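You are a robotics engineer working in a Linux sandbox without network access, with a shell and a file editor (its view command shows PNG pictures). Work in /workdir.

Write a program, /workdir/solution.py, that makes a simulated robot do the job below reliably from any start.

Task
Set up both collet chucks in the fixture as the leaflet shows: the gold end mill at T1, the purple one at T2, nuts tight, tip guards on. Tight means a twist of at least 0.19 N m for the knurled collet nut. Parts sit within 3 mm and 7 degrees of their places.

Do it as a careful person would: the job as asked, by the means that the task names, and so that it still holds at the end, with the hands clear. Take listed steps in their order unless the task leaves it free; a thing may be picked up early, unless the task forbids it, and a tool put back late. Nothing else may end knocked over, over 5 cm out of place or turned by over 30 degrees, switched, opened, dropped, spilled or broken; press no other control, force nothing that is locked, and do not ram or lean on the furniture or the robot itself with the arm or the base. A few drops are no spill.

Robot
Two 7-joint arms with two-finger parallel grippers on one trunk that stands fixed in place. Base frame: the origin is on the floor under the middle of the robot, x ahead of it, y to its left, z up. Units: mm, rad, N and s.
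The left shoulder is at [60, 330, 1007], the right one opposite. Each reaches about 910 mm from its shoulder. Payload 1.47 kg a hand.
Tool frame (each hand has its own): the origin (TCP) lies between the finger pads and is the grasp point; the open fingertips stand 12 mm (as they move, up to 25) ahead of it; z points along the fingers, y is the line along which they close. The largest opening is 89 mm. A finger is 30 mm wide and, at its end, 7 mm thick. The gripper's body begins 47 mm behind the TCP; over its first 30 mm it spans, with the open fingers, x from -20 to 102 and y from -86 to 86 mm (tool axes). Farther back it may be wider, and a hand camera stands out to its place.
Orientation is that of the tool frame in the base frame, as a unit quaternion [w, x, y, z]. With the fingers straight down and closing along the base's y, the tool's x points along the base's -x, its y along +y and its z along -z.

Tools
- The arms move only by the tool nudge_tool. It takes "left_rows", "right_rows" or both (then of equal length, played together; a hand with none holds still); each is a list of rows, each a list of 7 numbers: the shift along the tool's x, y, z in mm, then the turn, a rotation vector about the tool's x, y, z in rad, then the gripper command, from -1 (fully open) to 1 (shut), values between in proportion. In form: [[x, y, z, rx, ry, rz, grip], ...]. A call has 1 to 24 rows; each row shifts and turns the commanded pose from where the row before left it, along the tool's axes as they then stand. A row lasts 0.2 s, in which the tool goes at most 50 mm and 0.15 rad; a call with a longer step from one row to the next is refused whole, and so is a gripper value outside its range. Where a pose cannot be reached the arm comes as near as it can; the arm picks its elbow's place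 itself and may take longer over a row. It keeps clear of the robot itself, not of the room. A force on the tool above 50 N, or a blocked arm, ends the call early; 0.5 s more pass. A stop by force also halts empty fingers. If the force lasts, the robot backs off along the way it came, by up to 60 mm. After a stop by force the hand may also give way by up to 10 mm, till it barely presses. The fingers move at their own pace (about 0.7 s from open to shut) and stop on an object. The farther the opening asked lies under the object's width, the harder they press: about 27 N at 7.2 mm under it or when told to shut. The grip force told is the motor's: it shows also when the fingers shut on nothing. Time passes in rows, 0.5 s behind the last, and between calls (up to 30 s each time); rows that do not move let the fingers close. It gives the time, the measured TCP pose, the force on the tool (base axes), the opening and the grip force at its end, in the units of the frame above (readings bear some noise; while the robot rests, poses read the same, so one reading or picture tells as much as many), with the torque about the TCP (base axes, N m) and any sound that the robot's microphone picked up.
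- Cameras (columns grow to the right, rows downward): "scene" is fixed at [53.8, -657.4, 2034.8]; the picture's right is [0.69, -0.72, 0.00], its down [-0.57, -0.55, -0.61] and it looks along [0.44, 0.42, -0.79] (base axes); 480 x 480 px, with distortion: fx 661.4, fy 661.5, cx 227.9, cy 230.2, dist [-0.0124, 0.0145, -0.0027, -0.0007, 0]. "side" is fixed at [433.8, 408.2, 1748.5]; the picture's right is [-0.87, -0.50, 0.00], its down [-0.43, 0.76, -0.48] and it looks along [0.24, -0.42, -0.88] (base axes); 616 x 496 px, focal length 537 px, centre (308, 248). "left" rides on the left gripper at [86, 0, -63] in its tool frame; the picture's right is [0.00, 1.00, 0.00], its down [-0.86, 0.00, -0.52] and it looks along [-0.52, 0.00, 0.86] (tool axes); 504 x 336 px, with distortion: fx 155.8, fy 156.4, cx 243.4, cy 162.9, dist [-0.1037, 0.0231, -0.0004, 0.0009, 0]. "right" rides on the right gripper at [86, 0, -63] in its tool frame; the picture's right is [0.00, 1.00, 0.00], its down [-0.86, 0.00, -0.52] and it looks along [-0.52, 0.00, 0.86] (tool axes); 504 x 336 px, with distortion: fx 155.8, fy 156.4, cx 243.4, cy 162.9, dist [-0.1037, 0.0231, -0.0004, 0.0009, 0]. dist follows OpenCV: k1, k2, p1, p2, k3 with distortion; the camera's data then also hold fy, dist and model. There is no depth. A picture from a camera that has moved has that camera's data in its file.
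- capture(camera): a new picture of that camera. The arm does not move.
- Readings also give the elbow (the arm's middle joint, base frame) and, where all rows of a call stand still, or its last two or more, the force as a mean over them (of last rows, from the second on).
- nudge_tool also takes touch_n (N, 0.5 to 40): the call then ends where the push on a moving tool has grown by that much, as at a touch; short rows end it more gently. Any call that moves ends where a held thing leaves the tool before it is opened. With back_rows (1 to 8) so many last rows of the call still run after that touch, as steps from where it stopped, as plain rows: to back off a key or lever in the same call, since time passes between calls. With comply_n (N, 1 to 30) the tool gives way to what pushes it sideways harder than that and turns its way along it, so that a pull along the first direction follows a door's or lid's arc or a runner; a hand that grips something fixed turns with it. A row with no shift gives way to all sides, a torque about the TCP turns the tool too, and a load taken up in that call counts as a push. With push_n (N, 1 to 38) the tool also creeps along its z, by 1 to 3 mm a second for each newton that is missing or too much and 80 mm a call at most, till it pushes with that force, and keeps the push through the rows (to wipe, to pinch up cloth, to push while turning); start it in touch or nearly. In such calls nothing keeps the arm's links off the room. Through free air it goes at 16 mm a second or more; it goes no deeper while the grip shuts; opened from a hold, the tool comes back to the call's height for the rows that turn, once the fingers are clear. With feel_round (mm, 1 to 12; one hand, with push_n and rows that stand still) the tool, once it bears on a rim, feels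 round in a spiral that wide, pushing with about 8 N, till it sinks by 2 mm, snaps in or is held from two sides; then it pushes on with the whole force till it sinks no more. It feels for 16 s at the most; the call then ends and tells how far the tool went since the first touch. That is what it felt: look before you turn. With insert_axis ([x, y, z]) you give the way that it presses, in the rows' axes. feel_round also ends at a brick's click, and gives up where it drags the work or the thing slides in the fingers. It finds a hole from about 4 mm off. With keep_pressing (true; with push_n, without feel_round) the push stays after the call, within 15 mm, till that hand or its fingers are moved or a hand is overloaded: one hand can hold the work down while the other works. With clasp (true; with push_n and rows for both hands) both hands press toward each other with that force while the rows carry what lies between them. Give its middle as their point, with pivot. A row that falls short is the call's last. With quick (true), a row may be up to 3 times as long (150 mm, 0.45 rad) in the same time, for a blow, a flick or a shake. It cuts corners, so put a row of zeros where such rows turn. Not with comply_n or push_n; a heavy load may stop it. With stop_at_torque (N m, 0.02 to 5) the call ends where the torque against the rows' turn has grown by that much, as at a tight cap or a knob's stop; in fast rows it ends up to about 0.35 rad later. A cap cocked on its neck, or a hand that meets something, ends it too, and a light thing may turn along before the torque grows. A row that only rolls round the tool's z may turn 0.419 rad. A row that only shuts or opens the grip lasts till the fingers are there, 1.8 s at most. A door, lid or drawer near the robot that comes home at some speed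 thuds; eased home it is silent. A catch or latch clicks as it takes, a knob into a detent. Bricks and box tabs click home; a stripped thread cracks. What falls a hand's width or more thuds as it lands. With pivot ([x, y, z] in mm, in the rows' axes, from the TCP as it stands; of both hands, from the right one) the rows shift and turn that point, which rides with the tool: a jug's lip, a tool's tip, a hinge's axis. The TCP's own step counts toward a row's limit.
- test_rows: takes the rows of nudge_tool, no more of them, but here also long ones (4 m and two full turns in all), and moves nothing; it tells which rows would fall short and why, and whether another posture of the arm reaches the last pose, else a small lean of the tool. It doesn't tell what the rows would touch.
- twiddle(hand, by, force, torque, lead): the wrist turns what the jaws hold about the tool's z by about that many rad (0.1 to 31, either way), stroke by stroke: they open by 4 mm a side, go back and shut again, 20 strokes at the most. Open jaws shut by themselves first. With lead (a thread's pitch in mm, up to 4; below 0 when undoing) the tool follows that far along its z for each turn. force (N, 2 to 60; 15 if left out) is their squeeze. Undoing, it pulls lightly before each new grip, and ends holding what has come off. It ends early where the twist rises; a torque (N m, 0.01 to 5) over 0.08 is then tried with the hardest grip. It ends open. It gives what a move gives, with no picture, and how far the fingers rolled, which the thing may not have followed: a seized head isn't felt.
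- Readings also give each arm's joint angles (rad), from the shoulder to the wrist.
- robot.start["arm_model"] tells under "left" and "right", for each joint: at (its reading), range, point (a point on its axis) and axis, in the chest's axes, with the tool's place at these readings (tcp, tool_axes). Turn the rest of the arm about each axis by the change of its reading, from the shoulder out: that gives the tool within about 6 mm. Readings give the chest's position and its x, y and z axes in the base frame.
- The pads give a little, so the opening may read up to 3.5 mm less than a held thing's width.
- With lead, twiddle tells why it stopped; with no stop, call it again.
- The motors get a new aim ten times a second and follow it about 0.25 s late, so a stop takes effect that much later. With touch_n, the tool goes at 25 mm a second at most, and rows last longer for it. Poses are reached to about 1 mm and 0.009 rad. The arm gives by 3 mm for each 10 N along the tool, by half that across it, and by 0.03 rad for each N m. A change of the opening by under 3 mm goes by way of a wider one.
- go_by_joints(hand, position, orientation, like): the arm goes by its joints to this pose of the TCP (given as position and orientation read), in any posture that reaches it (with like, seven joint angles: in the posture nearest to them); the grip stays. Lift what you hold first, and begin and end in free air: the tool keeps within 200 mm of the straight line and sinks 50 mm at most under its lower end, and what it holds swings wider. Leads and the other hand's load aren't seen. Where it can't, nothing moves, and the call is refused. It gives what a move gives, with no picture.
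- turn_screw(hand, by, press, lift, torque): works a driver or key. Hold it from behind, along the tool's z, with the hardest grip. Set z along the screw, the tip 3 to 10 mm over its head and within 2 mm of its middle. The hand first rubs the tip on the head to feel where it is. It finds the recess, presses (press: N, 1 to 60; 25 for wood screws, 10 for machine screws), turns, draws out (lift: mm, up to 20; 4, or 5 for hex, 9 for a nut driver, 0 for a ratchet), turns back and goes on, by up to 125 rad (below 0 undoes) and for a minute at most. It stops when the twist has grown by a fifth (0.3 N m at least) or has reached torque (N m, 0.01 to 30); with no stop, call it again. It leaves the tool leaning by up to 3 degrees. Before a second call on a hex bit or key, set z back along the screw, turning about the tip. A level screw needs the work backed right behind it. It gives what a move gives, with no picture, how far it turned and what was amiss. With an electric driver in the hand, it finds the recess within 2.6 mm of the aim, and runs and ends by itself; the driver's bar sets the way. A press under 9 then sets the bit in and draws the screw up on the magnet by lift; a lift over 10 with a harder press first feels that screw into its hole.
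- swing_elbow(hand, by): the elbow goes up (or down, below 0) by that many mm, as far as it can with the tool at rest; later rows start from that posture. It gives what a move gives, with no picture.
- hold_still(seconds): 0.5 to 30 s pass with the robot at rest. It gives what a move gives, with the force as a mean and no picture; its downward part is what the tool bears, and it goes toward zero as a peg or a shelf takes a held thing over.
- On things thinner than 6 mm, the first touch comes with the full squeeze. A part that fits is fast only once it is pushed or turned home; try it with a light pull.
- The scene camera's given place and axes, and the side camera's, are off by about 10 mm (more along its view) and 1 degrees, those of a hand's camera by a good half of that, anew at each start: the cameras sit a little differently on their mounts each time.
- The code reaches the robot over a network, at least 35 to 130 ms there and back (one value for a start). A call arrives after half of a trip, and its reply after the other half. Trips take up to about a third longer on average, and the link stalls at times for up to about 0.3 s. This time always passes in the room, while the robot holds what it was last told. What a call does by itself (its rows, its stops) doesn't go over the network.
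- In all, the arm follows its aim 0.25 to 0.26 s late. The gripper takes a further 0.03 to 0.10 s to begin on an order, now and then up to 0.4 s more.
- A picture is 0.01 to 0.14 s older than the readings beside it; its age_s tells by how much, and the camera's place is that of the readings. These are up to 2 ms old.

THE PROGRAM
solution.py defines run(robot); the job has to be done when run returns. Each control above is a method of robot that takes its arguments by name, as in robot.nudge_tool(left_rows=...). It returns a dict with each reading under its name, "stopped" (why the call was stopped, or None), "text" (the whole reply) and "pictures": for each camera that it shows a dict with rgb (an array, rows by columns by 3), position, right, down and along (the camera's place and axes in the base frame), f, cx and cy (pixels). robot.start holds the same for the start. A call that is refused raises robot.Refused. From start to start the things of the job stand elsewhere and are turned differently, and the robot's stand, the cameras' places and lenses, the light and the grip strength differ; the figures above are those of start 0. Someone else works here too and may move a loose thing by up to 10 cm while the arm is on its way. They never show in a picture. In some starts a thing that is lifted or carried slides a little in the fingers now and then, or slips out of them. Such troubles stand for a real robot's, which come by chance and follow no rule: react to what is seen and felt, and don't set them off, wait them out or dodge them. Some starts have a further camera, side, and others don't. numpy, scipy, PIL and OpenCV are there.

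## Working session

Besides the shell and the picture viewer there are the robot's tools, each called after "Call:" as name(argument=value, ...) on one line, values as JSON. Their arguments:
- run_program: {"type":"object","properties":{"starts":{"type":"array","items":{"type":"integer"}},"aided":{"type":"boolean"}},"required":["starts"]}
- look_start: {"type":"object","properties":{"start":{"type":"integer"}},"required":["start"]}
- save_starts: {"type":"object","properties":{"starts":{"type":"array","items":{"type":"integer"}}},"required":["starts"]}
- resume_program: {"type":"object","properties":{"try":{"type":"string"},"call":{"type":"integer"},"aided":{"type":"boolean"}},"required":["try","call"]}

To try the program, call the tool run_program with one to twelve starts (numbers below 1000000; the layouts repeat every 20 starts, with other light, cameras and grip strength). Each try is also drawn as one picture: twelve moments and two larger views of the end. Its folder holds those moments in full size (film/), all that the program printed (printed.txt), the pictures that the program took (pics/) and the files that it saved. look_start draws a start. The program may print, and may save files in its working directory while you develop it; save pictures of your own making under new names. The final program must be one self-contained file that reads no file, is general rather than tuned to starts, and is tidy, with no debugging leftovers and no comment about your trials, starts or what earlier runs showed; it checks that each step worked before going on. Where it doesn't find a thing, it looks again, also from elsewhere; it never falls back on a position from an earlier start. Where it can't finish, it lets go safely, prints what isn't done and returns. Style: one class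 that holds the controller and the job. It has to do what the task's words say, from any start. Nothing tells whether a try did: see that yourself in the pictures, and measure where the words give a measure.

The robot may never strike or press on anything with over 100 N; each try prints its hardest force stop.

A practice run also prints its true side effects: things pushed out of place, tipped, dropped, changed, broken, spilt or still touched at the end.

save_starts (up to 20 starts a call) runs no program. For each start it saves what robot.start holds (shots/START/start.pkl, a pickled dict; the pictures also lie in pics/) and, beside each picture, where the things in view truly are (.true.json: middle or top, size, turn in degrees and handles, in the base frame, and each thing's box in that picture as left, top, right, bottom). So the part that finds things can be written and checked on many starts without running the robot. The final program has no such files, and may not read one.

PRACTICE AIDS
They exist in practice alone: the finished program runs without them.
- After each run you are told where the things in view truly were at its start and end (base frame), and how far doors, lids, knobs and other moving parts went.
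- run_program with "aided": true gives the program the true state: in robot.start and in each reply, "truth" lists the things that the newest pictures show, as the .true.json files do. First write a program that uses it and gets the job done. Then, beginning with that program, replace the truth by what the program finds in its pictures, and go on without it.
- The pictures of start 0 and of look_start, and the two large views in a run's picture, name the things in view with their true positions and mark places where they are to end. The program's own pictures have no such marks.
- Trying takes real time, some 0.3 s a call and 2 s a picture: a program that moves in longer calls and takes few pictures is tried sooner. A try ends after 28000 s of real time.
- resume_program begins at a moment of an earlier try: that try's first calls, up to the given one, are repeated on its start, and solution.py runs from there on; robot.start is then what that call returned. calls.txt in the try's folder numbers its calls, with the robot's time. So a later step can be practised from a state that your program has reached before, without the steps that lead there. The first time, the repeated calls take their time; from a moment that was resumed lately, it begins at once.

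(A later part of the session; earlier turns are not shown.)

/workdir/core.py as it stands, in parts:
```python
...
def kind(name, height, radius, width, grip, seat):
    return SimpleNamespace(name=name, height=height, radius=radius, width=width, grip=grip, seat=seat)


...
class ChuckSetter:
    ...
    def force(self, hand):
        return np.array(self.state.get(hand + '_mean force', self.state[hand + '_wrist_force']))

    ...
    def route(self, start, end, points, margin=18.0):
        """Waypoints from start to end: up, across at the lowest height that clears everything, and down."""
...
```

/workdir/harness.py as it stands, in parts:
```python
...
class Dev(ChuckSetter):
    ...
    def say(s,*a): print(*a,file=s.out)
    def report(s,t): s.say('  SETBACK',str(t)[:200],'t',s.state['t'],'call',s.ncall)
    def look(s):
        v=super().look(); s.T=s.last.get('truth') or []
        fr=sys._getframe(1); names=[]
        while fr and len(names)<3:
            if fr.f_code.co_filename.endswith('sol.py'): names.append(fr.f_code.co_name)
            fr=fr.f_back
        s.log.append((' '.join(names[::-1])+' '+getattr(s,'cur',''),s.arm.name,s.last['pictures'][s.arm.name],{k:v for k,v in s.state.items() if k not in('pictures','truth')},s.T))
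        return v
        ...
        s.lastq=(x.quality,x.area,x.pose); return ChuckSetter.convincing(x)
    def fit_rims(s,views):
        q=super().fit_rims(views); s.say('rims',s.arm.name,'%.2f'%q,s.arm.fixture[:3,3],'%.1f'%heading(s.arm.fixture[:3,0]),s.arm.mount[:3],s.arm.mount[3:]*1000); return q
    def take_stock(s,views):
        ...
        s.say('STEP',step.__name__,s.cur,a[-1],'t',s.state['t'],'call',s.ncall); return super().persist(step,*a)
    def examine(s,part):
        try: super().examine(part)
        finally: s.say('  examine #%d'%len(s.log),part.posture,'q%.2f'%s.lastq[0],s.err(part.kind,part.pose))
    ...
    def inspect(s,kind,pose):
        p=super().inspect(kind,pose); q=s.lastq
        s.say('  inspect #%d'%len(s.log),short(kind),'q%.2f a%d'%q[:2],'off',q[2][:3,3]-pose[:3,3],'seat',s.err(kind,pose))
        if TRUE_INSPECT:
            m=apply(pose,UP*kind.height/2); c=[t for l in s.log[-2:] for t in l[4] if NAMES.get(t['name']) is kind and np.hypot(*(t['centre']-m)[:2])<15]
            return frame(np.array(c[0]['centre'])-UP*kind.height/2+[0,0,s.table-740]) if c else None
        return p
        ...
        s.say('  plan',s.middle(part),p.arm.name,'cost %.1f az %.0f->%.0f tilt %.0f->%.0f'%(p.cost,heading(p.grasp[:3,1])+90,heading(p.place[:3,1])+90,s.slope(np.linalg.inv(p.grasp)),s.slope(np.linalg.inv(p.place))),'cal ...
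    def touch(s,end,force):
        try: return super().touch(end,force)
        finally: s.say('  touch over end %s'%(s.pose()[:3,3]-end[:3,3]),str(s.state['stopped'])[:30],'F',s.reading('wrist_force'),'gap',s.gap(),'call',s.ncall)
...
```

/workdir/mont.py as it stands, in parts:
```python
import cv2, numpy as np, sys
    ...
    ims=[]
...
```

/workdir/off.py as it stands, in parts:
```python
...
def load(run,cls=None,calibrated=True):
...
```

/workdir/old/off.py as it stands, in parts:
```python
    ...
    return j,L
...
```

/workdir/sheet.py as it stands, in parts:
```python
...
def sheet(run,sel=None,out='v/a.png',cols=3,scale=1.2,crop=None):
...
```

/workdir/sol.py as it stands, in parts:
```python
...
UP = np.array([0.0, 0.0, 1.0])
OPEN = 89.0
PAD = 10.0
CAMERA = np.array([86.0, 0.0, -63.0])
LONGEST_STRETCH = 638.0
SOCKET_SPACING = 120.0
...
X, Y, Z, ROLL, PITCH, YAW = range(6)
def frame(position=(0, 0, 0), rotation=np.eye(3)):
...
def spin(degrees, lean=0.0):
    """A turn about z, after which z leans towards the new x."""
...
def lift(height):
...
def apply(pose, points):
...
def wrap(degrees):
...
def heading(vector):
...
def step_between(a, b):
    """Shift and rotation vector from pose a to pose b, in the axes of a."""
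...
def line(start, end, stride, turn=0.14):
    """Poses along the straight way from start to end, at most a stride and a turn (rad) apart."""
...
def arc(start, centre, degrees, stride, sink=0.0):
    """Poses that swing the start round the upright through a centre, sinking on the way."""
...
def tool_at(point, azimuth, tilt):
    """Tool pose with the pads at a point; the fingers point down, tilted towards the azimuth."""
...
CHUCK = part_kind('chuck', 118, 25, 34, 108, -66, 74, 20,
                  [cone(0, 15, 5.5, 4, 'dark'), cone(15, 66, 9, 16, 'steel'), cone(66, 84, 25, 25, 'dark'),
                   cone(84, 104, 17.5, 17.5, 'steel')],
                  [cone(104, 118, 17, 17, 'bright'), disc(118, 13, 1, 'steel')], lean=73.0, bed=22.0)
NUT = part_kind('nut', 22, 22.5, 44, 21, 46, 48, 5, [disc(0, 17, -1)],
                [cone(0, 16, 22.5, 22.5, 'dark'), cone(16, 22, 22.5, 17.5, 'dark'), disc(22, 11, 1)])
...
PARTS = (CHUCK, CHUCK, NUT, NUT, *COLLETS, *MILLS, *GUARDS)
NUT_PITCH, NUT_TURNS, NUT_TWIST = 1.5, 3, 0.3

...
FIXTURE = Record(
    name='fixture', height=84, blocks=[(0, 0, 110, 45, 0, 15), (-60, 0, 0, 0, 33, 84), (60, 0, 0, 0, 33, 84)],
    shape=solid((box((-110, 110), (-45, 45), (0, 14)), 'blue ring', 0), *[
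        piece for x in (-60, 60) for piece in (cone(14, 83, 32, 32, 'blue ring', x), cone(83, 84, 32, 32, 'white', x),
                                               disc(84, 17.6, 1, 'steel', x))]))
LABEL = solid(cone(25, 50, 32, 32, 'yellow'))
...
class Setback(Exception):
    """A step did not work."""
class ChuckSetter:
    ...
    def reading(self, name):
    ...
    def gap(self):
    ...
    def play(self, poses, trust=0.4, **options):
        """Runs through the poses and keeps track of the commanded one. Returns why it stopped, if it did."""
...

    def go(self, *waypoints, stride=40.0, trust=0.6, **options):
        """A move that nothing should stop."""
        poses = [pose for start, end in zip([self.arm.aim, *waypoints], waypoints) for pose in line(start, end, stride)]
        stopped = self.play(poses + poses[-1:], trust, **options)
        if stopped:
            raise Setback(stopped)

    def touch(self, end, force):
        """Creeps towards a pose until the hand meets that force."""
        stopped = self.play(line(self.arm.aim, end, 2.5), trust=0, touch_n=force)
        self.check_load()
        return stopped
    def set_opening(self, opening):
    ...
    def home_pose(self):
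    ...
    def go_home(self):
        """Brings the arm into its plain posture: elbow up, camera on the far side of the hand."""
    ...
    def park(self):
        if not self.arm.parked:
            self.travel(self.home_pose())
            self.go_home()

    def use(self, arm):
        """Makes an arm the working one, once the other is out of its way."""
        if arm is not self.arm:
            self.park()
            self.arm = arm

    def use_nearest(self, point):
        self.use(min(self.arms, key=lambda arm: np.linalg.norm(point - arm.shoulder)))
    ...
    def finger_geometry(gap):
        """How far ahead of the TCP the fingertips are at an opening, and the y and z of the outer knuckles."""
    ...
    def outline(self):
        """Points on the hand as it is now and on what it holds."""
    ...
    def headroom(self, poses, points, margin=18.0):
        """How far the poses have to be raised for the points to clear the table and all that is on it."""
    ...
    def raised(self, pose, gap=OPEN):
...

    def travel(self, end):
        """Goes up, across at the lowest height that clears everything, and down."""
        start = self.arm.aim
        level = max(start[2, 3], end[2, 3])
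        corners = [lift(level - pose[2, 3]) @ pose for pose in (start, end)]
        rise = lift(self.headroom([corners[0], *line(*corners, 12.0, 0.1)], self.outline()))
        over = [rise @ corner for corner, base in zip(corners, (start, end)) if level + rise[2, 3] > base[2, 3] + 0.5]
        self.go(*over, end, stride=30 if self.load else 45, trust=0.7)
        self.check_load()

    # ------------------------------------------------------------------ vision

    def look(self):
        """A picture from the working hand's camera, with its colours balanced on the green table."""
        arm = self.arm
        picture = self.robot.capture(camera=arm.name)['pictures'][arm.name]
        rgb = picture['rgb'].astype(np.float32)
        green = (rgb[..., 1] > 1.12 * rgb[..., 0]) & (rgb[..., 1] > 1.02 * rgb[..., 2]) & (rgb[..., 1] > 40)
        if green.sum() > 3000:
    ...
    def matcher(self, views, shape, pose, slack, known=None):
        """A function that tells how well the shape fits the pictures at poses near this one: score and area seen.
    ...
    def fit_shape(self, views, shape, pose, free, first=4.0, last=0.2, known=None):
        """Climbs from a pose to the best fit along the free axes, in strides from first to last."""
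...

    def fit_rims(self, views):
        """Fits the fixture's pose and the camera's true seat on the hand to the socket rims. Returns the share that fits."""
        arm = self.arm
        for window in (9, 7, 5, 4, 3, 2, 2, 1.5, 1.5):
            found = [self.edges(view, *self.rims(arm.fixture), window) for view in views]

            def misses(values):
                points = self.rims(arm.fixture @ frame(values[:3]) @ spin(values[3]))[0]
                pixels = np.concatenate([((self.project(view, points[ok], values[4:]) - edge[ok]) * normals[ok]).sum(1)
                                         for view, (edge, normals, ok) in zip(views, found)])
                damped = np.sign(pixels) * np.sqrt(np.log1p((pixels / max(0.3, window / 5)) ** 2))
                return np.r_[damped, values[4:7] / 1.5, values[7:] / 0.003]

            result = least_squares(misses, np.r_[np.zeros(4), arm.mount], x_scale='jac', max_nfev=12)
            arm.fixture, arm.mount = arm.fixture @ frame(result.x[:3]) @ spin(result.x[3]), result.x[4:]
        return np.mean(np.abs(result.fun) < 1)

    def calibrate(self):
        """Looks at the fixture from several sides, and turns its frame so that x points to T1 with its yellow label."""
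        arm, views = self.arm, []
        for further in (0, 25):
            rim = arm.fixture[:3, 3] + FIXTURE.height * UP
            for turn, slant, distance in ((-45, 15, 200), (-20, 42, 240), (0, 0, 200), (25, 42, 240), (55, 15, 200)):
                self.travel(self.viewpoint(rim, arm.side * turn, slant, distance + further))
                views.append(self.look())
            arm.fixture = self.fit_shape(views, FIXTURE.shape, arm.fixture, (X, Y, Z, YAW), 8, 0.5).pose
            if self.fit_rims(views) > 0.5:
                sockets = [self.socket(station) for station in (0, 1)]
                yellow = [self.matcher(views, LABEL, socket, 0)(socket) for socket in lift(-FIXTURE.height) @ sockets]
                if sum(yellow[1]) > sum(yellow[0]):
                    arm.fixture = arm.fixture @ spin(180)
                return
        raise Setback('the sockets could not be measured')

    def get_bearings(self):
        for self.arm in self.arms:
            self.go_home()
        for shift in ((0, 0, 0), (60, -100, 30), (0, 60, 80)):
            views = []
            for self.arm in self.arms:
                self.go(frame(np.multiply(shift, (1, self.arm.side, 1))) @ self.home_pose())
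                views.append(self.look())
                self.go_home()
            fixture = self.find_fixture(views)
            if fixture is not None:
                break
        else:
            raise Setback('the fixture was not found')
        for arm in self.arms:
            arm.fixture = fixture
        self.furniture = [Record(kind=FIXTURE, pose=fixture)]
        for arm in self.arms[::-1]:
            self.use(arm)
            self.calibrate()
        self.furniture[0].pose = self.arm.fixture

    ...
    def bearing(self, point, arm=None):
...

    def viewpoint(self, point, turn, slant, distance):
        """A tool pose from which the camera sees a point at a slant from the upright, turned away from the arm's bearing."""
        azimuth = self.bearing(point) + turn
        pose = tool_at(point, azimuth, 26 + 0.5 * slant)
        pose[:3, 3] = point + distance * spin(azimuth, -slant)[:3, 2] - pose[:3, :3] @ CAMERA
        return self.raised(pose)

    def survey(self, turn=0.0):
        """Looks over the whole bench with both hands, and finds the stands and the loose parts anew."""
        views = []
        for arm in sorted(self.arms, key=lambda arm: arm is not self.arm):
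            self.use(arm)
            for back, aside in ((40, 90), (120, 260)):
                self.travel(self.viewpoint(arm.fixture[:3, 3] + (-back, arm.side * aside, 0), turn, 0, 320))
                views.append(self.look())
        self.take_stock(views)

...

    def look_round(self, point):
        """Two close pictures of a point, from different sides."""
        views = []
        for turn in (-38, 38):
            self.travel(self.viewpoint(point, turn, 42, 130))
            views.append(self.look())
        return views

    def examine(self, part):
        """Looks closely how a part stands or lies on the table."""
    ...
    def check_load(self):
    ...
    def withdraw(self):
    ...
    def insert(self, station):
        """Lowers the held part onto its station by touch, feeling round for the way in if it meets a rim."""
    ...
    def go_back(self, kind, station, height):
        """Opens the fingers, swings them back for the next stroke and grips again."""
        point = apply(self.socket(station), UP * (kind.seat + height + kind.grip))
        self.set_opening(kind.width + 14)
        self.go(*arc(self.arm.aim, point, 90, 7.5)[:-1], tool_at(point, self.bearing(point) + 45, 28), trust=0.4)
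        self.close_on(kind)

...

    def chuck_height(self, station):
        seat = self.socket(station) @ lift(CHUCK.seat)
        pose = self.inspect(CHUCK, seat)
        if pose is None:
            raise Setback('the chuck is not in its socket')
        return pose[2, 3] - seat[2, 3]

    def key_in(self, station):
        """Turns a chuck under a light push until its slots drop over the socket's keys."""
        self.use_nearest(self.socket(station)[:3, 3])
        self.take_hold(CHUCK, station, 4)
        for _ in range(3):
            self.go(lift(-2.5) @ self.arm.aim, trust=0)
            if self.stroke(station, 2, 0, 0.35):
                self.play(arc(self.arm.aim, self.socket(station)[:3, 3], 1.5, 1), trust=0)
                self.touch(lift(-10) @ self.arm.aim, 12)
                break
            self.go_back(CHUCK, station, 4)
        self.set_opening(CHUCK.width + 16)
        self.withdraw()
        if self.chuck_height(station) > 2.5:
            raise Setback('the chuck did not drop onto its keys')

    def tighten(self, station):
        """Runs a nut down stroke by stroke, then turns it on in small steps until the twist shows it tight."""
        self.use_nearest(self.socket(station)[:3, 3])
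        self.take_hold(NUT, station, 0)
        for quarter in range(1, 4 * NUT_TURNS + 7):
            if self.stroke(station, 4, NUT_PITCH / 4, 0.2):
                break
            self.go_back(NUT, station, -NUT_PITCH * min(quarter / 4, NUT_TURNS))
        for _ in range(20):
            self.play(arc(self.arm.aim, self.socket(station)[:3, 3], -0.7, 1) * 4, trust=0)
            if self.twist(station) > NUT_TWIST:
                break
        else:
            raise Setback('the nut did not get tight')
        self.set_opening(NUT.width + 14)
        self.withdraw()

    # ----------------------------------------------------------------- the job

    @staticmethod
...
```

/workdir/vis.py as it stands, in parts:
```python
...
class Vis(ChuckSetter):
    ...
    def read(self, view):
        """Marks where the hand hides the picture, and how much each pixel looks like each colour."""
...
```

```bash
cd /workdir
cat > ed.py <<'E'
class Ed:
    def __init__(s,f='sol.py'): s.f=f; s.s=open(f).read()
    def rep(s,a,b,n=1):
        assert s.s.count(a)==n,(a,s.s.count(a)); s.s=s.s.replace(a,b)
    def between(s,a,b,new):
        assert s.s.count(a)==1,(a,s.s.count(a)); i=s.s.index(a); k=s.s.index(b,i+1); s.s=s.s[:i]+new+s.s[k:]
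    def save(s): open(s.f,'w').write(s.s)
E
python3 - <<'E'
from ed import Ed
e=Ed()
e.rep('''        if stopped:
            raise Setback(stopped)

    def touch(self, end, force):
        """Creeps towards a pose until the hand meets that force."""
        stopped = self.play(line(self.arm.aim, end, 2.5), trust=0, touch_n=force)
''','''        miss = step_between(waypoints[-1], self.pose())
        if stopped or np.linalg.norm(miss[:3]) > 6 or np.linalg.norm(miss[3:]) > 0.06:
            self.arm.aim = self.pose()
            raise Setback(stopped or 'the arm fell short')

    def touch(self, end, force, stride=2.5):
        """Creeps towards a pose until the hand meets that force."""
        stopped = self.play(line(self.arm.aim, end, stride), trust=0, touch_n=force)
''')
e.rep('''    def use(self, arm):
        """Makes an arm the working one, once the other is out of its way."""
        if arm is not self.arm:
            self.park()
            self.arm = arm
''','''    def use(self, arm):
        """Makes an arm the working one, in an untwisted posture and with the other out of its way."""
        joints = self.reading('joint angles')
        if arm is not self.arm or abs(joints[2]) > 0.9 or abs(joints[4]) > 1.4:
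            self.park()
        self.arm = arm
''')
e.rep('''        if not self.arm.parked:
            self.travel(self.home_pose())
            self.go_home()
''','''        if not self.arm.parked:
            self.play(self.path(self.route(self.home_pose()), 45))
            self.go_home()
''')
e.rep('''    def go(self, *waypoints, stride=40.0, trust=0.6, **options):
        """A move that nothing should stop."""
        poses = [pose for start, end in zip([self.arm.aim, *waypoints], waypoints) for pose in line(start, end, stride)]
        stopped = self.play(poses + poses[-1:], trust, **options)
''','''    def path(self, waypoints, stride):
        poses = [pose for start, end in zip([self.arm.aim, *waypoints], waypoints) for pose in line(start, end, stride)]
        return poses + poses[-1:]

    def go(self, *waypoints, stride=40.0, trust=0.6, **options):
        """A move that nothing should stop."""
        stopped = self.play(self.path(waypoints, stride), trust, **options)
''')
e.between('    def travel(self, end):','    # ------------------------------------------------------------------ vision','''    def route(self, end):
        """Waypoints that lead up, across at the lowest height that clears everything, and down."""
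        start = self.arm.aim
        level = max(start[2, 3], end[2, 3])
        corners = [lift(level - pose[2, 3]) @ pose for pose in (start, end)]
        rise = self.headroom([corners[0], *line(*corners, 12.0, 0.1)], self.outline())
        return [lift(rise) @ corner for corner, base in zip(corners, (start, end)) if level + rise > base[2, 3] + 0.5] + [end]

    def travel(self, end):
        self.go(*self.route(end), stride=30 if self.load else 45, trust=0.7)
        self.check_load()

''')
e.rep('''    def fit_rims(self, views):''','''    def fit_rims(self, views, level_known=False):''')
e.rep("return np.r_[damped, values[4:7] / 1.5, values[7:] / 0.003]","return np.r_[damped, values[4:7] / 3, values[7:] / 0.005, values[2] * 100 * level_known]")
e.between('    def calibrate(self):','    def get_bearings','''    def feel_level(self):
        """Corrects the fixture's height by touching the nearer socket's rim with the shut fingertips."""
        socket = min((self.socket(station)[:3, 3] for station in (0, 1)), key=lambda point: np.linalg.norm(point - self.arm.shoulder))
        azimuth = heading(self.arm.fixture[:3, 1] * np.sign(self.arm.fixture[0, 1]))
        edge = np.array([-FINGER_HALF_WIDTH, 0, self.finger_geometry(0)[0]])
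        pose = tool_at(socket, azimuth, 26)
        pose = frame(socket + spin(azimuth)[:3, 0] * -25 - apply(pose, edge)) @ pose
        self.set_opening(0)
        self.travel(lift(20) @ pose)
        self.go(lift(8) @ pose, stride=6)
        if not self.touch(lift(-9) @ pose, 3, stride=1):
            raise Setback('the socket could not be felt')
        self.arm.fixture = lift(apply(self.pose(), edge)[2] - socket[2]) @ self.arm.fixture
        self.withdraw()

    def calibrate(self):
        """Measures the fixture from several sides, and turns its frame so that x points to T1 with its yellow label."""
        arm, views = self.arm, []
        for height in (180, 200):
            rim = arm.fixture[:3, 3] + FIXTURE.height * UP
            for turn, back, aside in ((-50, 25, 0), (-15, 30, 90), (0, 130, 0), (20, 30, -90), (55, 25, 0)):
                self.travel(self.viewpoint(rim, (-back, -arm.side * aside, height), 31, arm.side * turn))
                views.append(self.look())
            arm.fixture = self.fit_shape(views, FIXTURE.shape, arm.fixture, (X, Y, Z, YAW), 8, 0.5).pose
            if self.fit_rims(views) > 0.5:
                break
        else:
            raise Setback('the sockets could not be measured')
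        self.feel_level()
        self.fit_rims(views, level_known=True)
        feet = [lift(-FIXTURE.height) @ self.socket(station) for station in (0, 1)]
        yellow = [sum(self.matcher(views, LABEL, foot, 0)(foot)) for foot in feet]
        if yellow[1] > yellow[0]:
            arm.fixture = arm.fixture @ spin(180)

''')
e.rep("PAD = 10.0\n","PAD = 10.0\nFINGER_HALF_WIDTH = 15.0\n")
e.between('    def viewpoint(self','    def survey(','''    def viewpoint(self, point, offset, tilt, turn=0.0):
        """A tool pose whose camera is at an offset from a point: ahead, to the left and up, as the hand faces."""
        azimuth = self.bearing(point) + turn
        pose = tool_at(point, azimuth, tilt)
        pose[:3, 3] = point + spin(azimuth)[:3, :3] @ offset - pose[:3, :3] @ CAMERA
        return self.raised(pose)

''')
e.rep("self.viewpoint(arm.fixture[:3, 3] + (-back, arm.side * aside, 0), turn, 0, 320)","self.viewpoint(arm.fixture[:3, 3] + (-back, arm.side * aside, 0), (0, 0, 320), 26, turn)")
e.between('    def look_round(','    def examine','''    def look_round(self, point):
        """Two close pictures of a point, from its left and its right."""
        tilt, views = np.clip(np.linalg.norm((point - self.arm.shoulder)[:2]) / 10 - 46, 6, 30), []
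        for side in (self.arm.side, -self.arm.side):
            self.travel(self.viewpoint(point, (-115 * np.tan(np.radians(tilt - 13)), side * 95, 115), tilt, side * 6))
            views.append(self.look())
        return views

''')
e.between("        for _ in range(20):\n            self.play(arc","        self.set_opening(NUT.width + 14)\n        self.withdraw()",'''        self.go_back(NUT, station, -NUT_PITCH * NUT_TURNS)
        twist = 0.0
        for _ in range(20):
            self.play(arc(self.arm.aim, self.socket(station)[:3, 3], -4, 2), trust=0)
            twist = max(twist, self.twist(station))
            if twist > NUT_TWIST:
                break
''')
e.rep('''        self.set_opening(NUT.width + 14)
        self.withdraw()
''','''        self.set_opening(NUT.width + 14)
        self.withdraw()
        if twist < LEAST_TWIST or self.height_of(NUT, station) > 2.5 - NUT_PITCH * NUT_TURNS:
            raise Setback('the nut did not get tight')
''')
e.rep("NUT_PITCH, NUT_TURNS, NUT_TWIST = 1.5, 3, 0.3","NUT_PITCH, NUT_TURNS, NUT_TWIST, LEAST_TWIST = 1.5, 3, 0.32, 0.24")
e.between("    def chuck_height","    def key_in",'''    def height_of(self, kind, station):
        """How far over its seat a fitted part is seen."""
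        seat = self.socket(station) @ lift(kind.seat)
        pose = self.inspect(kind, seat)
        if pose is None:
            raise Setback('the %s is not on its station' % kind.name)
        return pose[2, 3] - seat[2, 3]

''')
e.rep("self.chuck_height(station)","self.height_of(CHUCK, station)")
e.rep('''        self.go(*arc(self.arm.aim, point, 90, 7.5)[:-1], tool_at(point, self.bearing(point) + 45, 28), trust=0.4)''','''        azimuth = self.bearing(point) + 45
        swing = arc(self.arm.aim, point, wrap(azimuth - heading(self.arm.aim[:3, 0])), 7.5)
        self.go(*swing[:-1], tool_at(point, azimuth, 28), trust=0.4)''')
e.save()
e=Ed('harness.py')
e.rep("def fit_rims(s,views):\n        q=super().fit_rims(views)","def fit_rims(s,views,level_known=False):\n        q=super().fit_rims(views,level_known)")
e.rep("def touch(s,end,force):\n        try: return super().touch(end,force)","def touch(s,end,force,stride=2.5):\n        try: return super().touch(end,force,stride)")
e.rep("'t',s.state['t'],'call',s.ncall)\n    def look","'t',s.state['t'],'call',s.ncall,s.reading('joint angles'),s.gap())\n    def look")
e.save()
E
cat > solution.py <<'E'
import sys; sys.path.insert(0,'/workdir')
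from harness import run
E
```

```text
(no output)
```

Call:
run_program(starts=[10,7,9], aided=true)

```text
start 10: the program ran to its end; ended at 853 s after 486 calls; force stops 0; side effects: none; picture: runs/021_start10/film.png
truly, at the start (base frame, mm): collet chuck middle [674.0, 300.0, 807.0], turned 0.0 degrees; yellow ringed collet middle [640.0, -202.0, 758.0], turned 75.0 degrees; gold coated end mill middle [734.0, -326.0, 779.0], turned 112.0 degrees; yellow tip guard middle [538.0, -319.0, 752.0], turned 98.0 degrees; collet chuck middle [716.0, 220.0, 807.0], turned 42.0 degrees; blue ringed collet middle [639.0, -405.0, 758.0], turned 61.0 degrees; purple coated end mill middle [755.0, -378.0, 782.0], turned 152.0 degrees; blue tip guard middle [517.0, -251.0, 752.0], turned 100.0 degrees; knurled collet nut middle [577.0, 98.0, 751.0], turned 122.0 degrees; knurled collet nut middle [577.0, 203.0, 751.0], turned 67.0 degrees; chuck stand middle [695.0, 260.0, 777.0], turned -62.0 degrees
truly, at the end (base frame, mm): collet chuck middle [723.0, 6.0, 817.0], turned -92.0 degrees; yellow ringed collet middle [723.0, 5.0, 868.0], turned 88.0 degrees; gold coated end mill middle [724.0, 6.0, 883.0], turned 127.0 degrees; yellow tip guard middle [724.0, 6.0, 906.0], turned 124.0 degrees; collet chuck middle [723.0, -115.0, 817.0], turned -92.0 degrees; blue ringed collet middle [724.0, -115.0, 868.0], turned 87.0 degrees; purple coated end mill middle [724.0, -115.0, 886.0], turned 170.0 degrees; blue tip guard middle [724.0, -115.0, 913.0], turned 109.0 degrees; knurled collet nut middle [723.0, -115.0, 876.0], turned 96.0 degrees; knurled collet nut middle [723.0, 6.0, 876.0], turned 52.0 degrees; chuck stand middle [695.0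, 260.0, 777.0], turned -62.0 degrees; end mill stand middle [744.0, -352.0, 755.0], turned -69.0 degrees

start 7: the program ran to its end; ended at 798 s after 452 calls; force stops 0; side effects: none; picture: runs/021_start7/film.png
truly, at the start (base frame, mm): collet chuck middle [687.0, 274.0, 807.0], turned -10.0 degrees; yellow ringed collet middle [607.0, -204.0, 758.0], turned 55.0 degrees; gold coated end mill middle [768.0, -345.0, 779.0], turned 67.0 degrees; yellow tip guard middle [606.0, -312.0, 752.0], turned 95.0 degrees; collet chuck middle [715.0, 189.0, 807.0], turned 32.0 degrees; blue ringed collet middle [658.0, -338.0, 758.0], turned 98.0 degrees; purple coated end mill middle [746.0, -396.0, 782.0], turned 107.0 degrees; blue tip guard middle [569.0, -376.0, 752.0], turned 112.0 degrees; knurled collet nut middle [540.0, 42.0, 751.0], turned 103.0 degrees; knurled collet nut middle [580.0, 278.0, 751.0], turned 108.0 degrees
truly, at the end (base frame, mm): collet chuck middle [723.0, 5.0, 817.0], turned -92.0 degrees; yellow ringed collet middle [723.0, 4.0, 868.0], turned 74.0 degrees; gold coated end mill middle [723.0, 4.0, 883.0], turned 115.0 degrees; yellow tip guard middle [723.0, 4.0, 906.0], turned 120.0 degrees; collet chuck middle [723.0, -115.0, 817.0], turned -92.0 degrees; blue ringed collet middle [723.0, -115.0, 868.0], turned 120.0 degrees; purple coated end mill middle [723.0, -115.0, 886.0], turned 127.0 degrees; blue tip guard middle [724.0, -115.0, 913.0], turned 134.0 degrees; knurled collet nut middle [723.0, -115.0, 876.0], turned 92.0 degrees; knurled collet nut middle [723.0, 5.0, 876.0], turned 83.0 degrees; chuck stand middle [701.0, 231.0, 777.0], turned -72.0 degrees; end mill stand middle [757.0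, -370.0, 755.0], turned -114.0 degrees

start 9: the program ran to its end; ended at 782 s after 516 calls; force stops 0; side effects: none; picture: runs/021_start9/film.png
truly, at the start (base frame, mm): collet chuck middle [699.0, 231.0, 807.0], turned -47.0 degrees; yellow ringed collet middle [579.0, -213.0, 758.0], turned 109.0 degrees; gold coated end mill middle [749.0, -298.0, 779.0], turned 120.0 degrees; yellow tip guard middle [653.0, -288.0, 752.0], turned 72.0 degrees; collet chuck middle [671.0, 146.0, 807.0], turned -5.0 degrees; blue ringed collet middle [707.0, -412.0, 758.0], turned 94.0 degrees; purple coated end mill middle [777.0, -347.0, 782.0], turned 160.0 degrees; blue tip guard middle [621.0, -236.0, 752.0], turned 95.0 degrees; knurled collet nut middle [573.0, 176.0, 751.0], turned 91.0 degrees; knurled collet nut middle [536.0, 276.0, 751.0], turned 95.0 degrees; chuck stand middle [685.0, 189.0, 777.0], turned -109.0 degrees
truly, at the end (base frame, mm): collet chuck middle [724.0, 5.0, 817.0], turned -90.0 degrees; yellow ringed collet middle [724.0, 6.0, 868.0], turned 118.0 degrees; gold coated end mill middle [743.0, -206.0, 745.0], turned -163.0 degrees; yellow tip guard middle [653.0, -288.0, 752.0], turned 72.0 degrees; collet chuck middle [723.0, -115.0, 817.0], turned 88.0 degrees; blue ringed collet middle [724.0, -116.0, 868.0], turned 118.0 degrees; purple coated end mill middle [724.0, -116.0, 886.0], turned 177.0 degrees; blue tip guard middle [724.0, -116.0, 913.0], turned 92.0 degrees; knurled collet nut middle [723.0, -115.0, 876.0], turned 75.0 degrees; knurled collet nut middle [536.0, 276.0, 751.0], turned 95.0 degrees; chuck stand middle [685.0, 189.0, 777.0], turned -109.0 degrees; end mill stand middle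 [762.0, -323.0, 755.0], turned -61.0 degrees
Not done: T1 gold end mill, T1 nut, T1 nut tight, T1 yellow tip guard
```

```bash
cd /workdir; for r in runs/021*; do echo $r; grep -E "rims|SETBACK|FEEL|tw0|END|heard|Error" $r/dev.txt | cut -c1-200 | head -24; done
```

```text
runs/021_start10
rims right 0.75 [723.2 -55.  731.4] 90.1 [ 6.  -0.4  0.8] [ 6.6 -3.6  0.1]
rims right 0.75 [723.2 -55.  739.4] 90.1 [ 6.  -0.3 -7.1] [ 6.8 -3.7 -0.3]
rims left 0.83 [722.8 -54.1 730.1] 90.1 [-0.   6.6  4.4] [ 7.6 -0.1  1.8]
rims left 0.82 [722.9 -54.1 739.3] 90.1 [ 0.   6.6 -4.8] [ 7.7 -0.4  1.7]
 tw0.04 tw0.29 tw0.34
  SETBACK the arm fell short t 544.6 call 316 [ 0.2  0.3  0.2  1.9 -0.2  0.5  0.2] 88.9
 tw0.16 tw0.02 tw0.32
 tw0.31 tw0.29 tw0.34
END t 853.0 calls 486 pics 91 cpu 13
runs/021_start7
rims right 0.87 [722.4 -54.6 734. ] 90.0 [3.5 4.2 1.4] [0.8 2.2 3. ]
rims right 0.87 [722.4 -54.6 739.5] 90.0 [ 3.5  4.3 -4.1] [0.8 2.4 2.8]
rims left 0.84 [723.4 -55.  740.1] 90.0 [ 2.5  1.6 -0.8] [-0.6 -0.5  2.3]
rims left 0.84 [723.4 -55.  739.6] 90.0 [ 2.5  1.6 -0.4] [-0.6 -0.5  2.3]
 tw0.20 tw0.12 tw-0.01 tw0.34
 tw0.26 tw0.26 tw0.37
END t 798.0 calls 452 pics 86 cpu 10
runs/021_start9
rims right 0.79 [723.2 -55.1 733.7] 90.1 [0.7 3.5 4.2] [-0.1  4.9 -5.5]
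rims right 0.79 [723.2 -55.1 739.6] 90.1 [ 0.7  3.5 -1.8] [-0.1  4.8 -5.2]
rims left 0.68 [722.9 -54.  732.3] 90.2 [ 2.6 -2.8  0.7] [11.   4.1  5.4]
rims left 0.67 [723.  -54.  739.6] 90.2 [ 2.6 -2.8 -6.6] [11.   4.1  5.3]
  SETBACK the yellow collet is no longer where it was t 231.4 call 149 [ 0.2  0.3  0.   2.3 -0.8  0.3  1.2] 45.3
    ['heard: thud']
  SETBACK stopped in row 15 (right hand): the held thing left the tool; the commanded pose is now the measured one t 323.3 call 219 [ 0.1  0.5  0.3  1.4 -0.2  0.8 -0. ] 0.0
  SETBACK the gold end mill is not on its station t 330.0 call 226 [ 0.3  0.4  0.4  1.8 -0.3  0.5  0.2] 88.7
  SETBACK there is no way to grasp the gold end mill t 353.6 call 244 [ 0.1  0.5  0.2  2.  -0.3  0.2  0.3] 88.7
  SETBACK there is no way to grasp the gold end mill t 377.3 call 262 [ 0.2  0.5  0.1  2.  -0.3  0.2  0.3] 88.7
  SETBACK there is no way to grasp the gold end mill t 402.0 call 280 [ 0.2  0.5  0.2  2.  -0.3  0.2  0.3] 88.7
  SETBACK there is no way to grasp the gold end mill t 426.1 call 298 [ 0.2  0.5  0.1  2.  -0.3  0.2  0.3] 88.7
  SETBACK there is no way to grasp the gold end mill t 451.3 call 316 [ 0.2  0.5  0.2  2.  -0.3  0.2  0.3] 88.7
  SETBACK there is no way to grasp the gold end mill t 477.0 call 334 [ 0.2  0.5  0.1  2.  -0.3  0.2  0.3] 88.7
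  SETBACK stopped in row 7 (left hand): the held thing left the tool; the commanded pose is now the measured one t 541.2 call 384 [-0.2 -0.   0.5  2.5  0.1  0.  -0.1] 0.0
  SETBACK the nut is not on its station t 548.8 call 391 [ 0.3  0.6  0.4  1.6 -0.5  0.5  0.4] 88.8
 tw0.33
END t 782.5 calls 516 pics 129 cpu 38
```

```bash
cd /workdir; grep -E "inspect|examine" runs/021_start10/dev.txt runs/021_start7/dev.txt -h | cut -c1-130; echo; grep -B6 -A3 "fell short" runs/021_start10/dev.txt | cut -c1-200; echo; grep -A12 "STEP fit gem" runs/021_start9/dev.txt | cut -c1-220; grep -A14 "STEP fit n 1" runs/021_start9/dev.txt | cut -c1-220; cp sol.py old/sol_021.py
```

```text
  inspect #21 c q0.37 a8730 off [ 3.5 -8.5 52. ] seat err [-0.   1.9 -7.7] tilt 0 yaw 37
  inspect #23 c q0.35 a6290 off [ 1.8 11.5 32.2] seat err [-0.7 -0.  -0.6] tilt 0 yaw -89
  inspect #28 c q0.47 a9821 off [-0.5  4.  48. ] seat err [-0.2 -1.1 -7.7] tilt 0 yaw -23
  inspect #30 c q0.45 a9217 off [-1.   4.8 47.8] seat err [-0.2 -0.1 -0.7] tilt 0 yaw -91
  examine #32 upright q0.35 err [-0.2 -0.6 -0.6] tilt 0 yaw 75
  inspect #37 yc q0.64 a1551 off [0.  0.  0.2] seat err [ 0.  -1.  -0.6] tilt 0 yaw 89
  examine #39 upright q0.33 err [-0.6 -0.4 -0.6] tilt 0 yaw 61
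  inspect #44 bc q0.65 a1595 off [ 0.2 -0.8  0.2] seat err [-0.7 -0.  -0.6] tilt 0 yaw 89
  inspect #49 gem q0.87 a550 off [ 0.8 -0.5 -1. ] seat err [-1.  -0.  -0.6] tilt 0 yaw 129
  inspect #54 pem q0.88 a742 off [1.  0.  0.5] seat err [ 0.3 -0.  -0.1] tilt 0 yaw 173
  examine #56 upright q0.78 err [-1.5  1.2 -0.7] tilt 0 yaw 122
  inspect #61 n q0.71 a5040 off [1.  0.5 0. ] seat err [-0.7 -1.  -0.6] tilt 0 yaw 94
  inspect #68 n q0.69 a4744 off [ 0.  0. -5.] seat err [ 0.3 -0.   4.4] tilt 0 yaw 96
  examine #70 upright q0.78 err [-0.9  1.2 -0.7] tilt 0 yaw 67
  inspect #75 n q0.76 a4951 off [ 0.8  0.5 -0.5] seat err [-0.2 -0.1 -0.7] tilt 0 yaw 50
  inspect #77 n q0.71 a4713 off [-0.2  0.2 -5.2] seat err [-0.2 -0.1  4.3] tilt 0 yaw 52
  examine #79 upright q0.77 err [ 0.2 -0.4 -0.1] tilt 0 yaw 98
  inspect #84 ytg q0.97 a1290 off [ 0.5  0.  -0.5] seat err [-1.  -1.  -0.1] tilt 0 yaw 124
  examine #86 upright q0.74 err [-1.2 -0.1 -0.1] tilt 0 yaw 100
  inspect #91 btg q0.95 a1467 off [ 0.2 -0.5 -1.8] seat err [-0.7 -0.  -0.1] tilt 0 yaw 109
  inspect #21 c q0.26 a10971 off [10.  -2.2 45. ] seat err [ 1.4 -0.  -7.4] tilt 0 yaw 1
  inspect #23 c q0.29 a7037 off [-1.5  7.5 35.2] seat err [-0.5  0.4 -0.5] tilt 0 yaw -90
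  inspect #28 c q0.37 a9942 off [  3.  -10.2  41.8] seat err [ 0.4  1.  -7.4] tilt 0 yaw -33
  inspect #30 c q0.37 a9959 off [  2.8 -10.   42. ] seat err [ 0.4 -1.  -0.4] tilt 0 yaw -90
  examine #32 upright q0.34 err [-1.2 -1.1 -0.5] tilt 0 yaw 55
  inspect #37 yc q0.66 a1638 off [0.2 0.  0. ] seat err [-0.6  0.4 -0.5] tilt 0 yaw 74
  examine #39 upright q0.35 err [-1.6 -0.2 -0.5] tilt 0 yaw 98
  inspect #44 bc q0.65 a1724 off [ 0.5 -0.2  0. ] seat err [-1.5  0.4 -0.5] tilt 0 yaw 122
  inspect #49 gem q0.87 a603 off [-1.2 -0.5 -1. ] seat err [ 0.4  0.4 -0.5] tilt 0 yaw 115
  inspect #54 pem q0.75 a796 off [1.  0.5 1. ] seat err [-1.5  0.4  0. ] tilt 0 yaw 130
  examine #56 upright q0.76 err [-1.  -0.6 -0.4] tilt 0 yaw 103
  inspect #61 n q0.70 a5185 off [ 0.8  0.5 -1. ] seat err [-1.5  0.4 -0.5] tilt 0 yaw 84
  inspect #63 n q0.70 a4785 off [ 0.  -0.5 -6. ] seat err [-0.5  0.4  4.5] tilt 0 yaw 92
  examine #65 upright q0.76 err [-0.2 -0.1 -0.4] tilt 0 yaw 108
  inspect #70 n q0.71 a5533 off [ 1. -1.  0.] seat err [-0.6 -0.  -0.4] tilt 0 yaw 80
  inspect #72 n q0.68 a4950 off [ 0. -1. -6.] seat err [ 0.4 -0.   4.6] tilt 0 yaw 83
  examine #74 upright q0.75 err [-0.9 -0.   0. ] tilt 0 yaw 95
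  inspect #79 ytg q0.97 a1322 off [-0.5 -1.5 -0.8] seat err [-0.6  1.4  0. ] tilt 0 yaw 120
  examine #81 upright q0.85 err [-1.4  1.3  0. ] tilt 0 yaw 112
  inspect #86 btg q0.93 a1649 off [ 0.   0.  -1.5] seat err [-1.5  0.4  0. ] tilt 0 yaw 134

  touch over end [1.  0.9 7.6] stopped in row 4 (right hand): F [-1.5  0.1 -0.7] gap 43.7 call 244
  release foot [ 724.3 -114.1  869. ] gap 43.7
  inspect #61 n q0.71 a5040 off [1.  0.5 0. ] seat err [-0.7 -1.  -0.6] tilt 0 yaw 94
STEP tighten  1 t 386.3 call 251
  stroke -5 dz 0.0 stopped in row 3 (right hand): the torque grew by the amount twist -0.01 F [-0.3 -0.1  0.3] call 304
 tw0.04 tw0.29 tw0.34
  SETBACK the arm fell short t 544.6 call 316 [ 0.2  0.3  0.2  1.9 -0.2  0.5  0.2] 88.9
stock #66 leafl 2/0 chuck 1/-3 end m 5/1 n 1.7 q0.60 ytg 1.2 q0.77 btg 1.2 q0.63
  stroke -1 dz -0.2 stopped in row 2 (right hand): the torque grew by the amount twist -0.05 F [-1.3 -0.7  1.6] call 335
 tw0.16 tw0.02 tw0.32

STEP fit gem 0 t 311.2 call 209
  plan [ 748.7 -298.4  778.6] right cost 0.4 az 23->27 tilt 24->24 call 210
  refine #52 q0.51 a105 err [ 0.7 -0.7 -0.4] tilt 0 yaw 120
  refine #53 q0.51 a139 err [ 0.2 -0.9 -0.4] tilt 0 yaw 120
  refine #54 q0.58 a279 err [ 0.4 -0.9 -0.4] tilt 0 yaw 120
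    ['heard: thud']
  SETBACK stopped in row 15 (right hand): the held thing left the tool; the commanded pose is now the measured one t 323.3 call 219 [ 0.1  0.5  0.3  1.4 -0.2  0.8 -0. ] 0.0
  release foot [732.2 -99.1 907.7] gap 0.0
  inspect #57 gem q0.17 a433 off [ -3.   -1.5 -20.5] seat err [-19.9 210.9 137.6] tilt 90 yaw -163
  SETBACK the gold end mill is not on its station t 330.0 call 226 [ 0.3  0.4  0.4  1.8 -0.3  0.5  0.2] 88.7
stock #61 leafl 3/0 chuck 4/0 end m 1/-1 pem 1.9 q0.31 n 0.9 q0.56 n 1.2 q0.37 gem!lying 1.1 q0.45 btg 0.6 q0.65 ytg 0.6 q0.71
  examine #63 lying q0.45 err [ 0.4 -1.3 -0.4] tilt 90 yaw -163
  SETBACK there is no way to grasp the gold end mill t 353.6 call 244 [ 0.1  0.5  0.2  2.  -0.3  0.2  0.3] 88.7
STEP fit n 1 t 522.6 call 368
  examine #104 upright q0.76 err [-1.4  1.6 -0.4] tilt 0 yaw 91
  plan [571.6 177.6 750.6] left cost 4.3 az -17->-34 tilt 36->36 call 375
  refine #104 q0.60 a1324 err [-1.4  2.8 -0.4] tilt 0 yaw 91
  refine #105 q0.64 a1639 err [-2.4  1.3 -0.4] tilt 0 yaw 91
  refine #106 q0.69 a2748 err [-1.9  1.3 -0.4] tilt 0 yaw 91
  SETBACK stopped in row 7 (left hand): the held thing left the tool; the commanded pose is now the measured one t 541.2 call 384 [-0.2 -0.   0.5  2.5  0.1  0.  -0.1] 0.0
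  release foot [572.9 175.3 893.7] gap 0.0
  inspect #109 n q0.36 a3694 off [  1.    2.8 -20.2] seat err [ 152.2 -294.   129.6] tilt 0 yaw 88
  SETBACK the nut is not on its station t 548.8 call 391 [ 0.3  0.6  0.4  1.6 -0.5  0.5  0.4] 88.8
stock #113 leafl 3/0 chuck 3/0 end m 1/-0 n 0.6 q0.59 n 2.3 q0.41 gem!lying 0.7 q0.44 btg 0.7 q0.66 ytg 0.6 q0.68
  examine #115 upright q0.75 err [ 0.   0.5 -0.4] tilt 0 yaw 88
  plan [571.  180.5 750.6] left cost 4.3 az -16->-34 tilt 36->36 call 410
  refine #115 q0.56 a1342 err [ 0.   1.7 -0.4] tilt 0 yaw 88
  refine #116 q0.66 a1659 err [-1.2  1.  -0.4] tilt 0 yaw 88
```

```bash
cd /workdir; python3 - <<'E'
import pickle
from sheet import sheet
L=pickle.load(open('runs/021_start7/log.pkl','rb'))
sel=[i for i,l in enumerate(L) if 'inspect' in l[0]]
print(sel); sheet('021_start7',[sel[k] for k in (0,1,2,3,8,9,12,13,18,19,24,25)],cols=4,scale=0.8)
E
```

```text
[19, 20, 21, 22, 26, 27, 28, 29, 35, 36, 42, 43, 47, 48, 52, 53, 59, 60, 61, 62, 68, 69, 70, 71, 77, 78, 84, 85]
```

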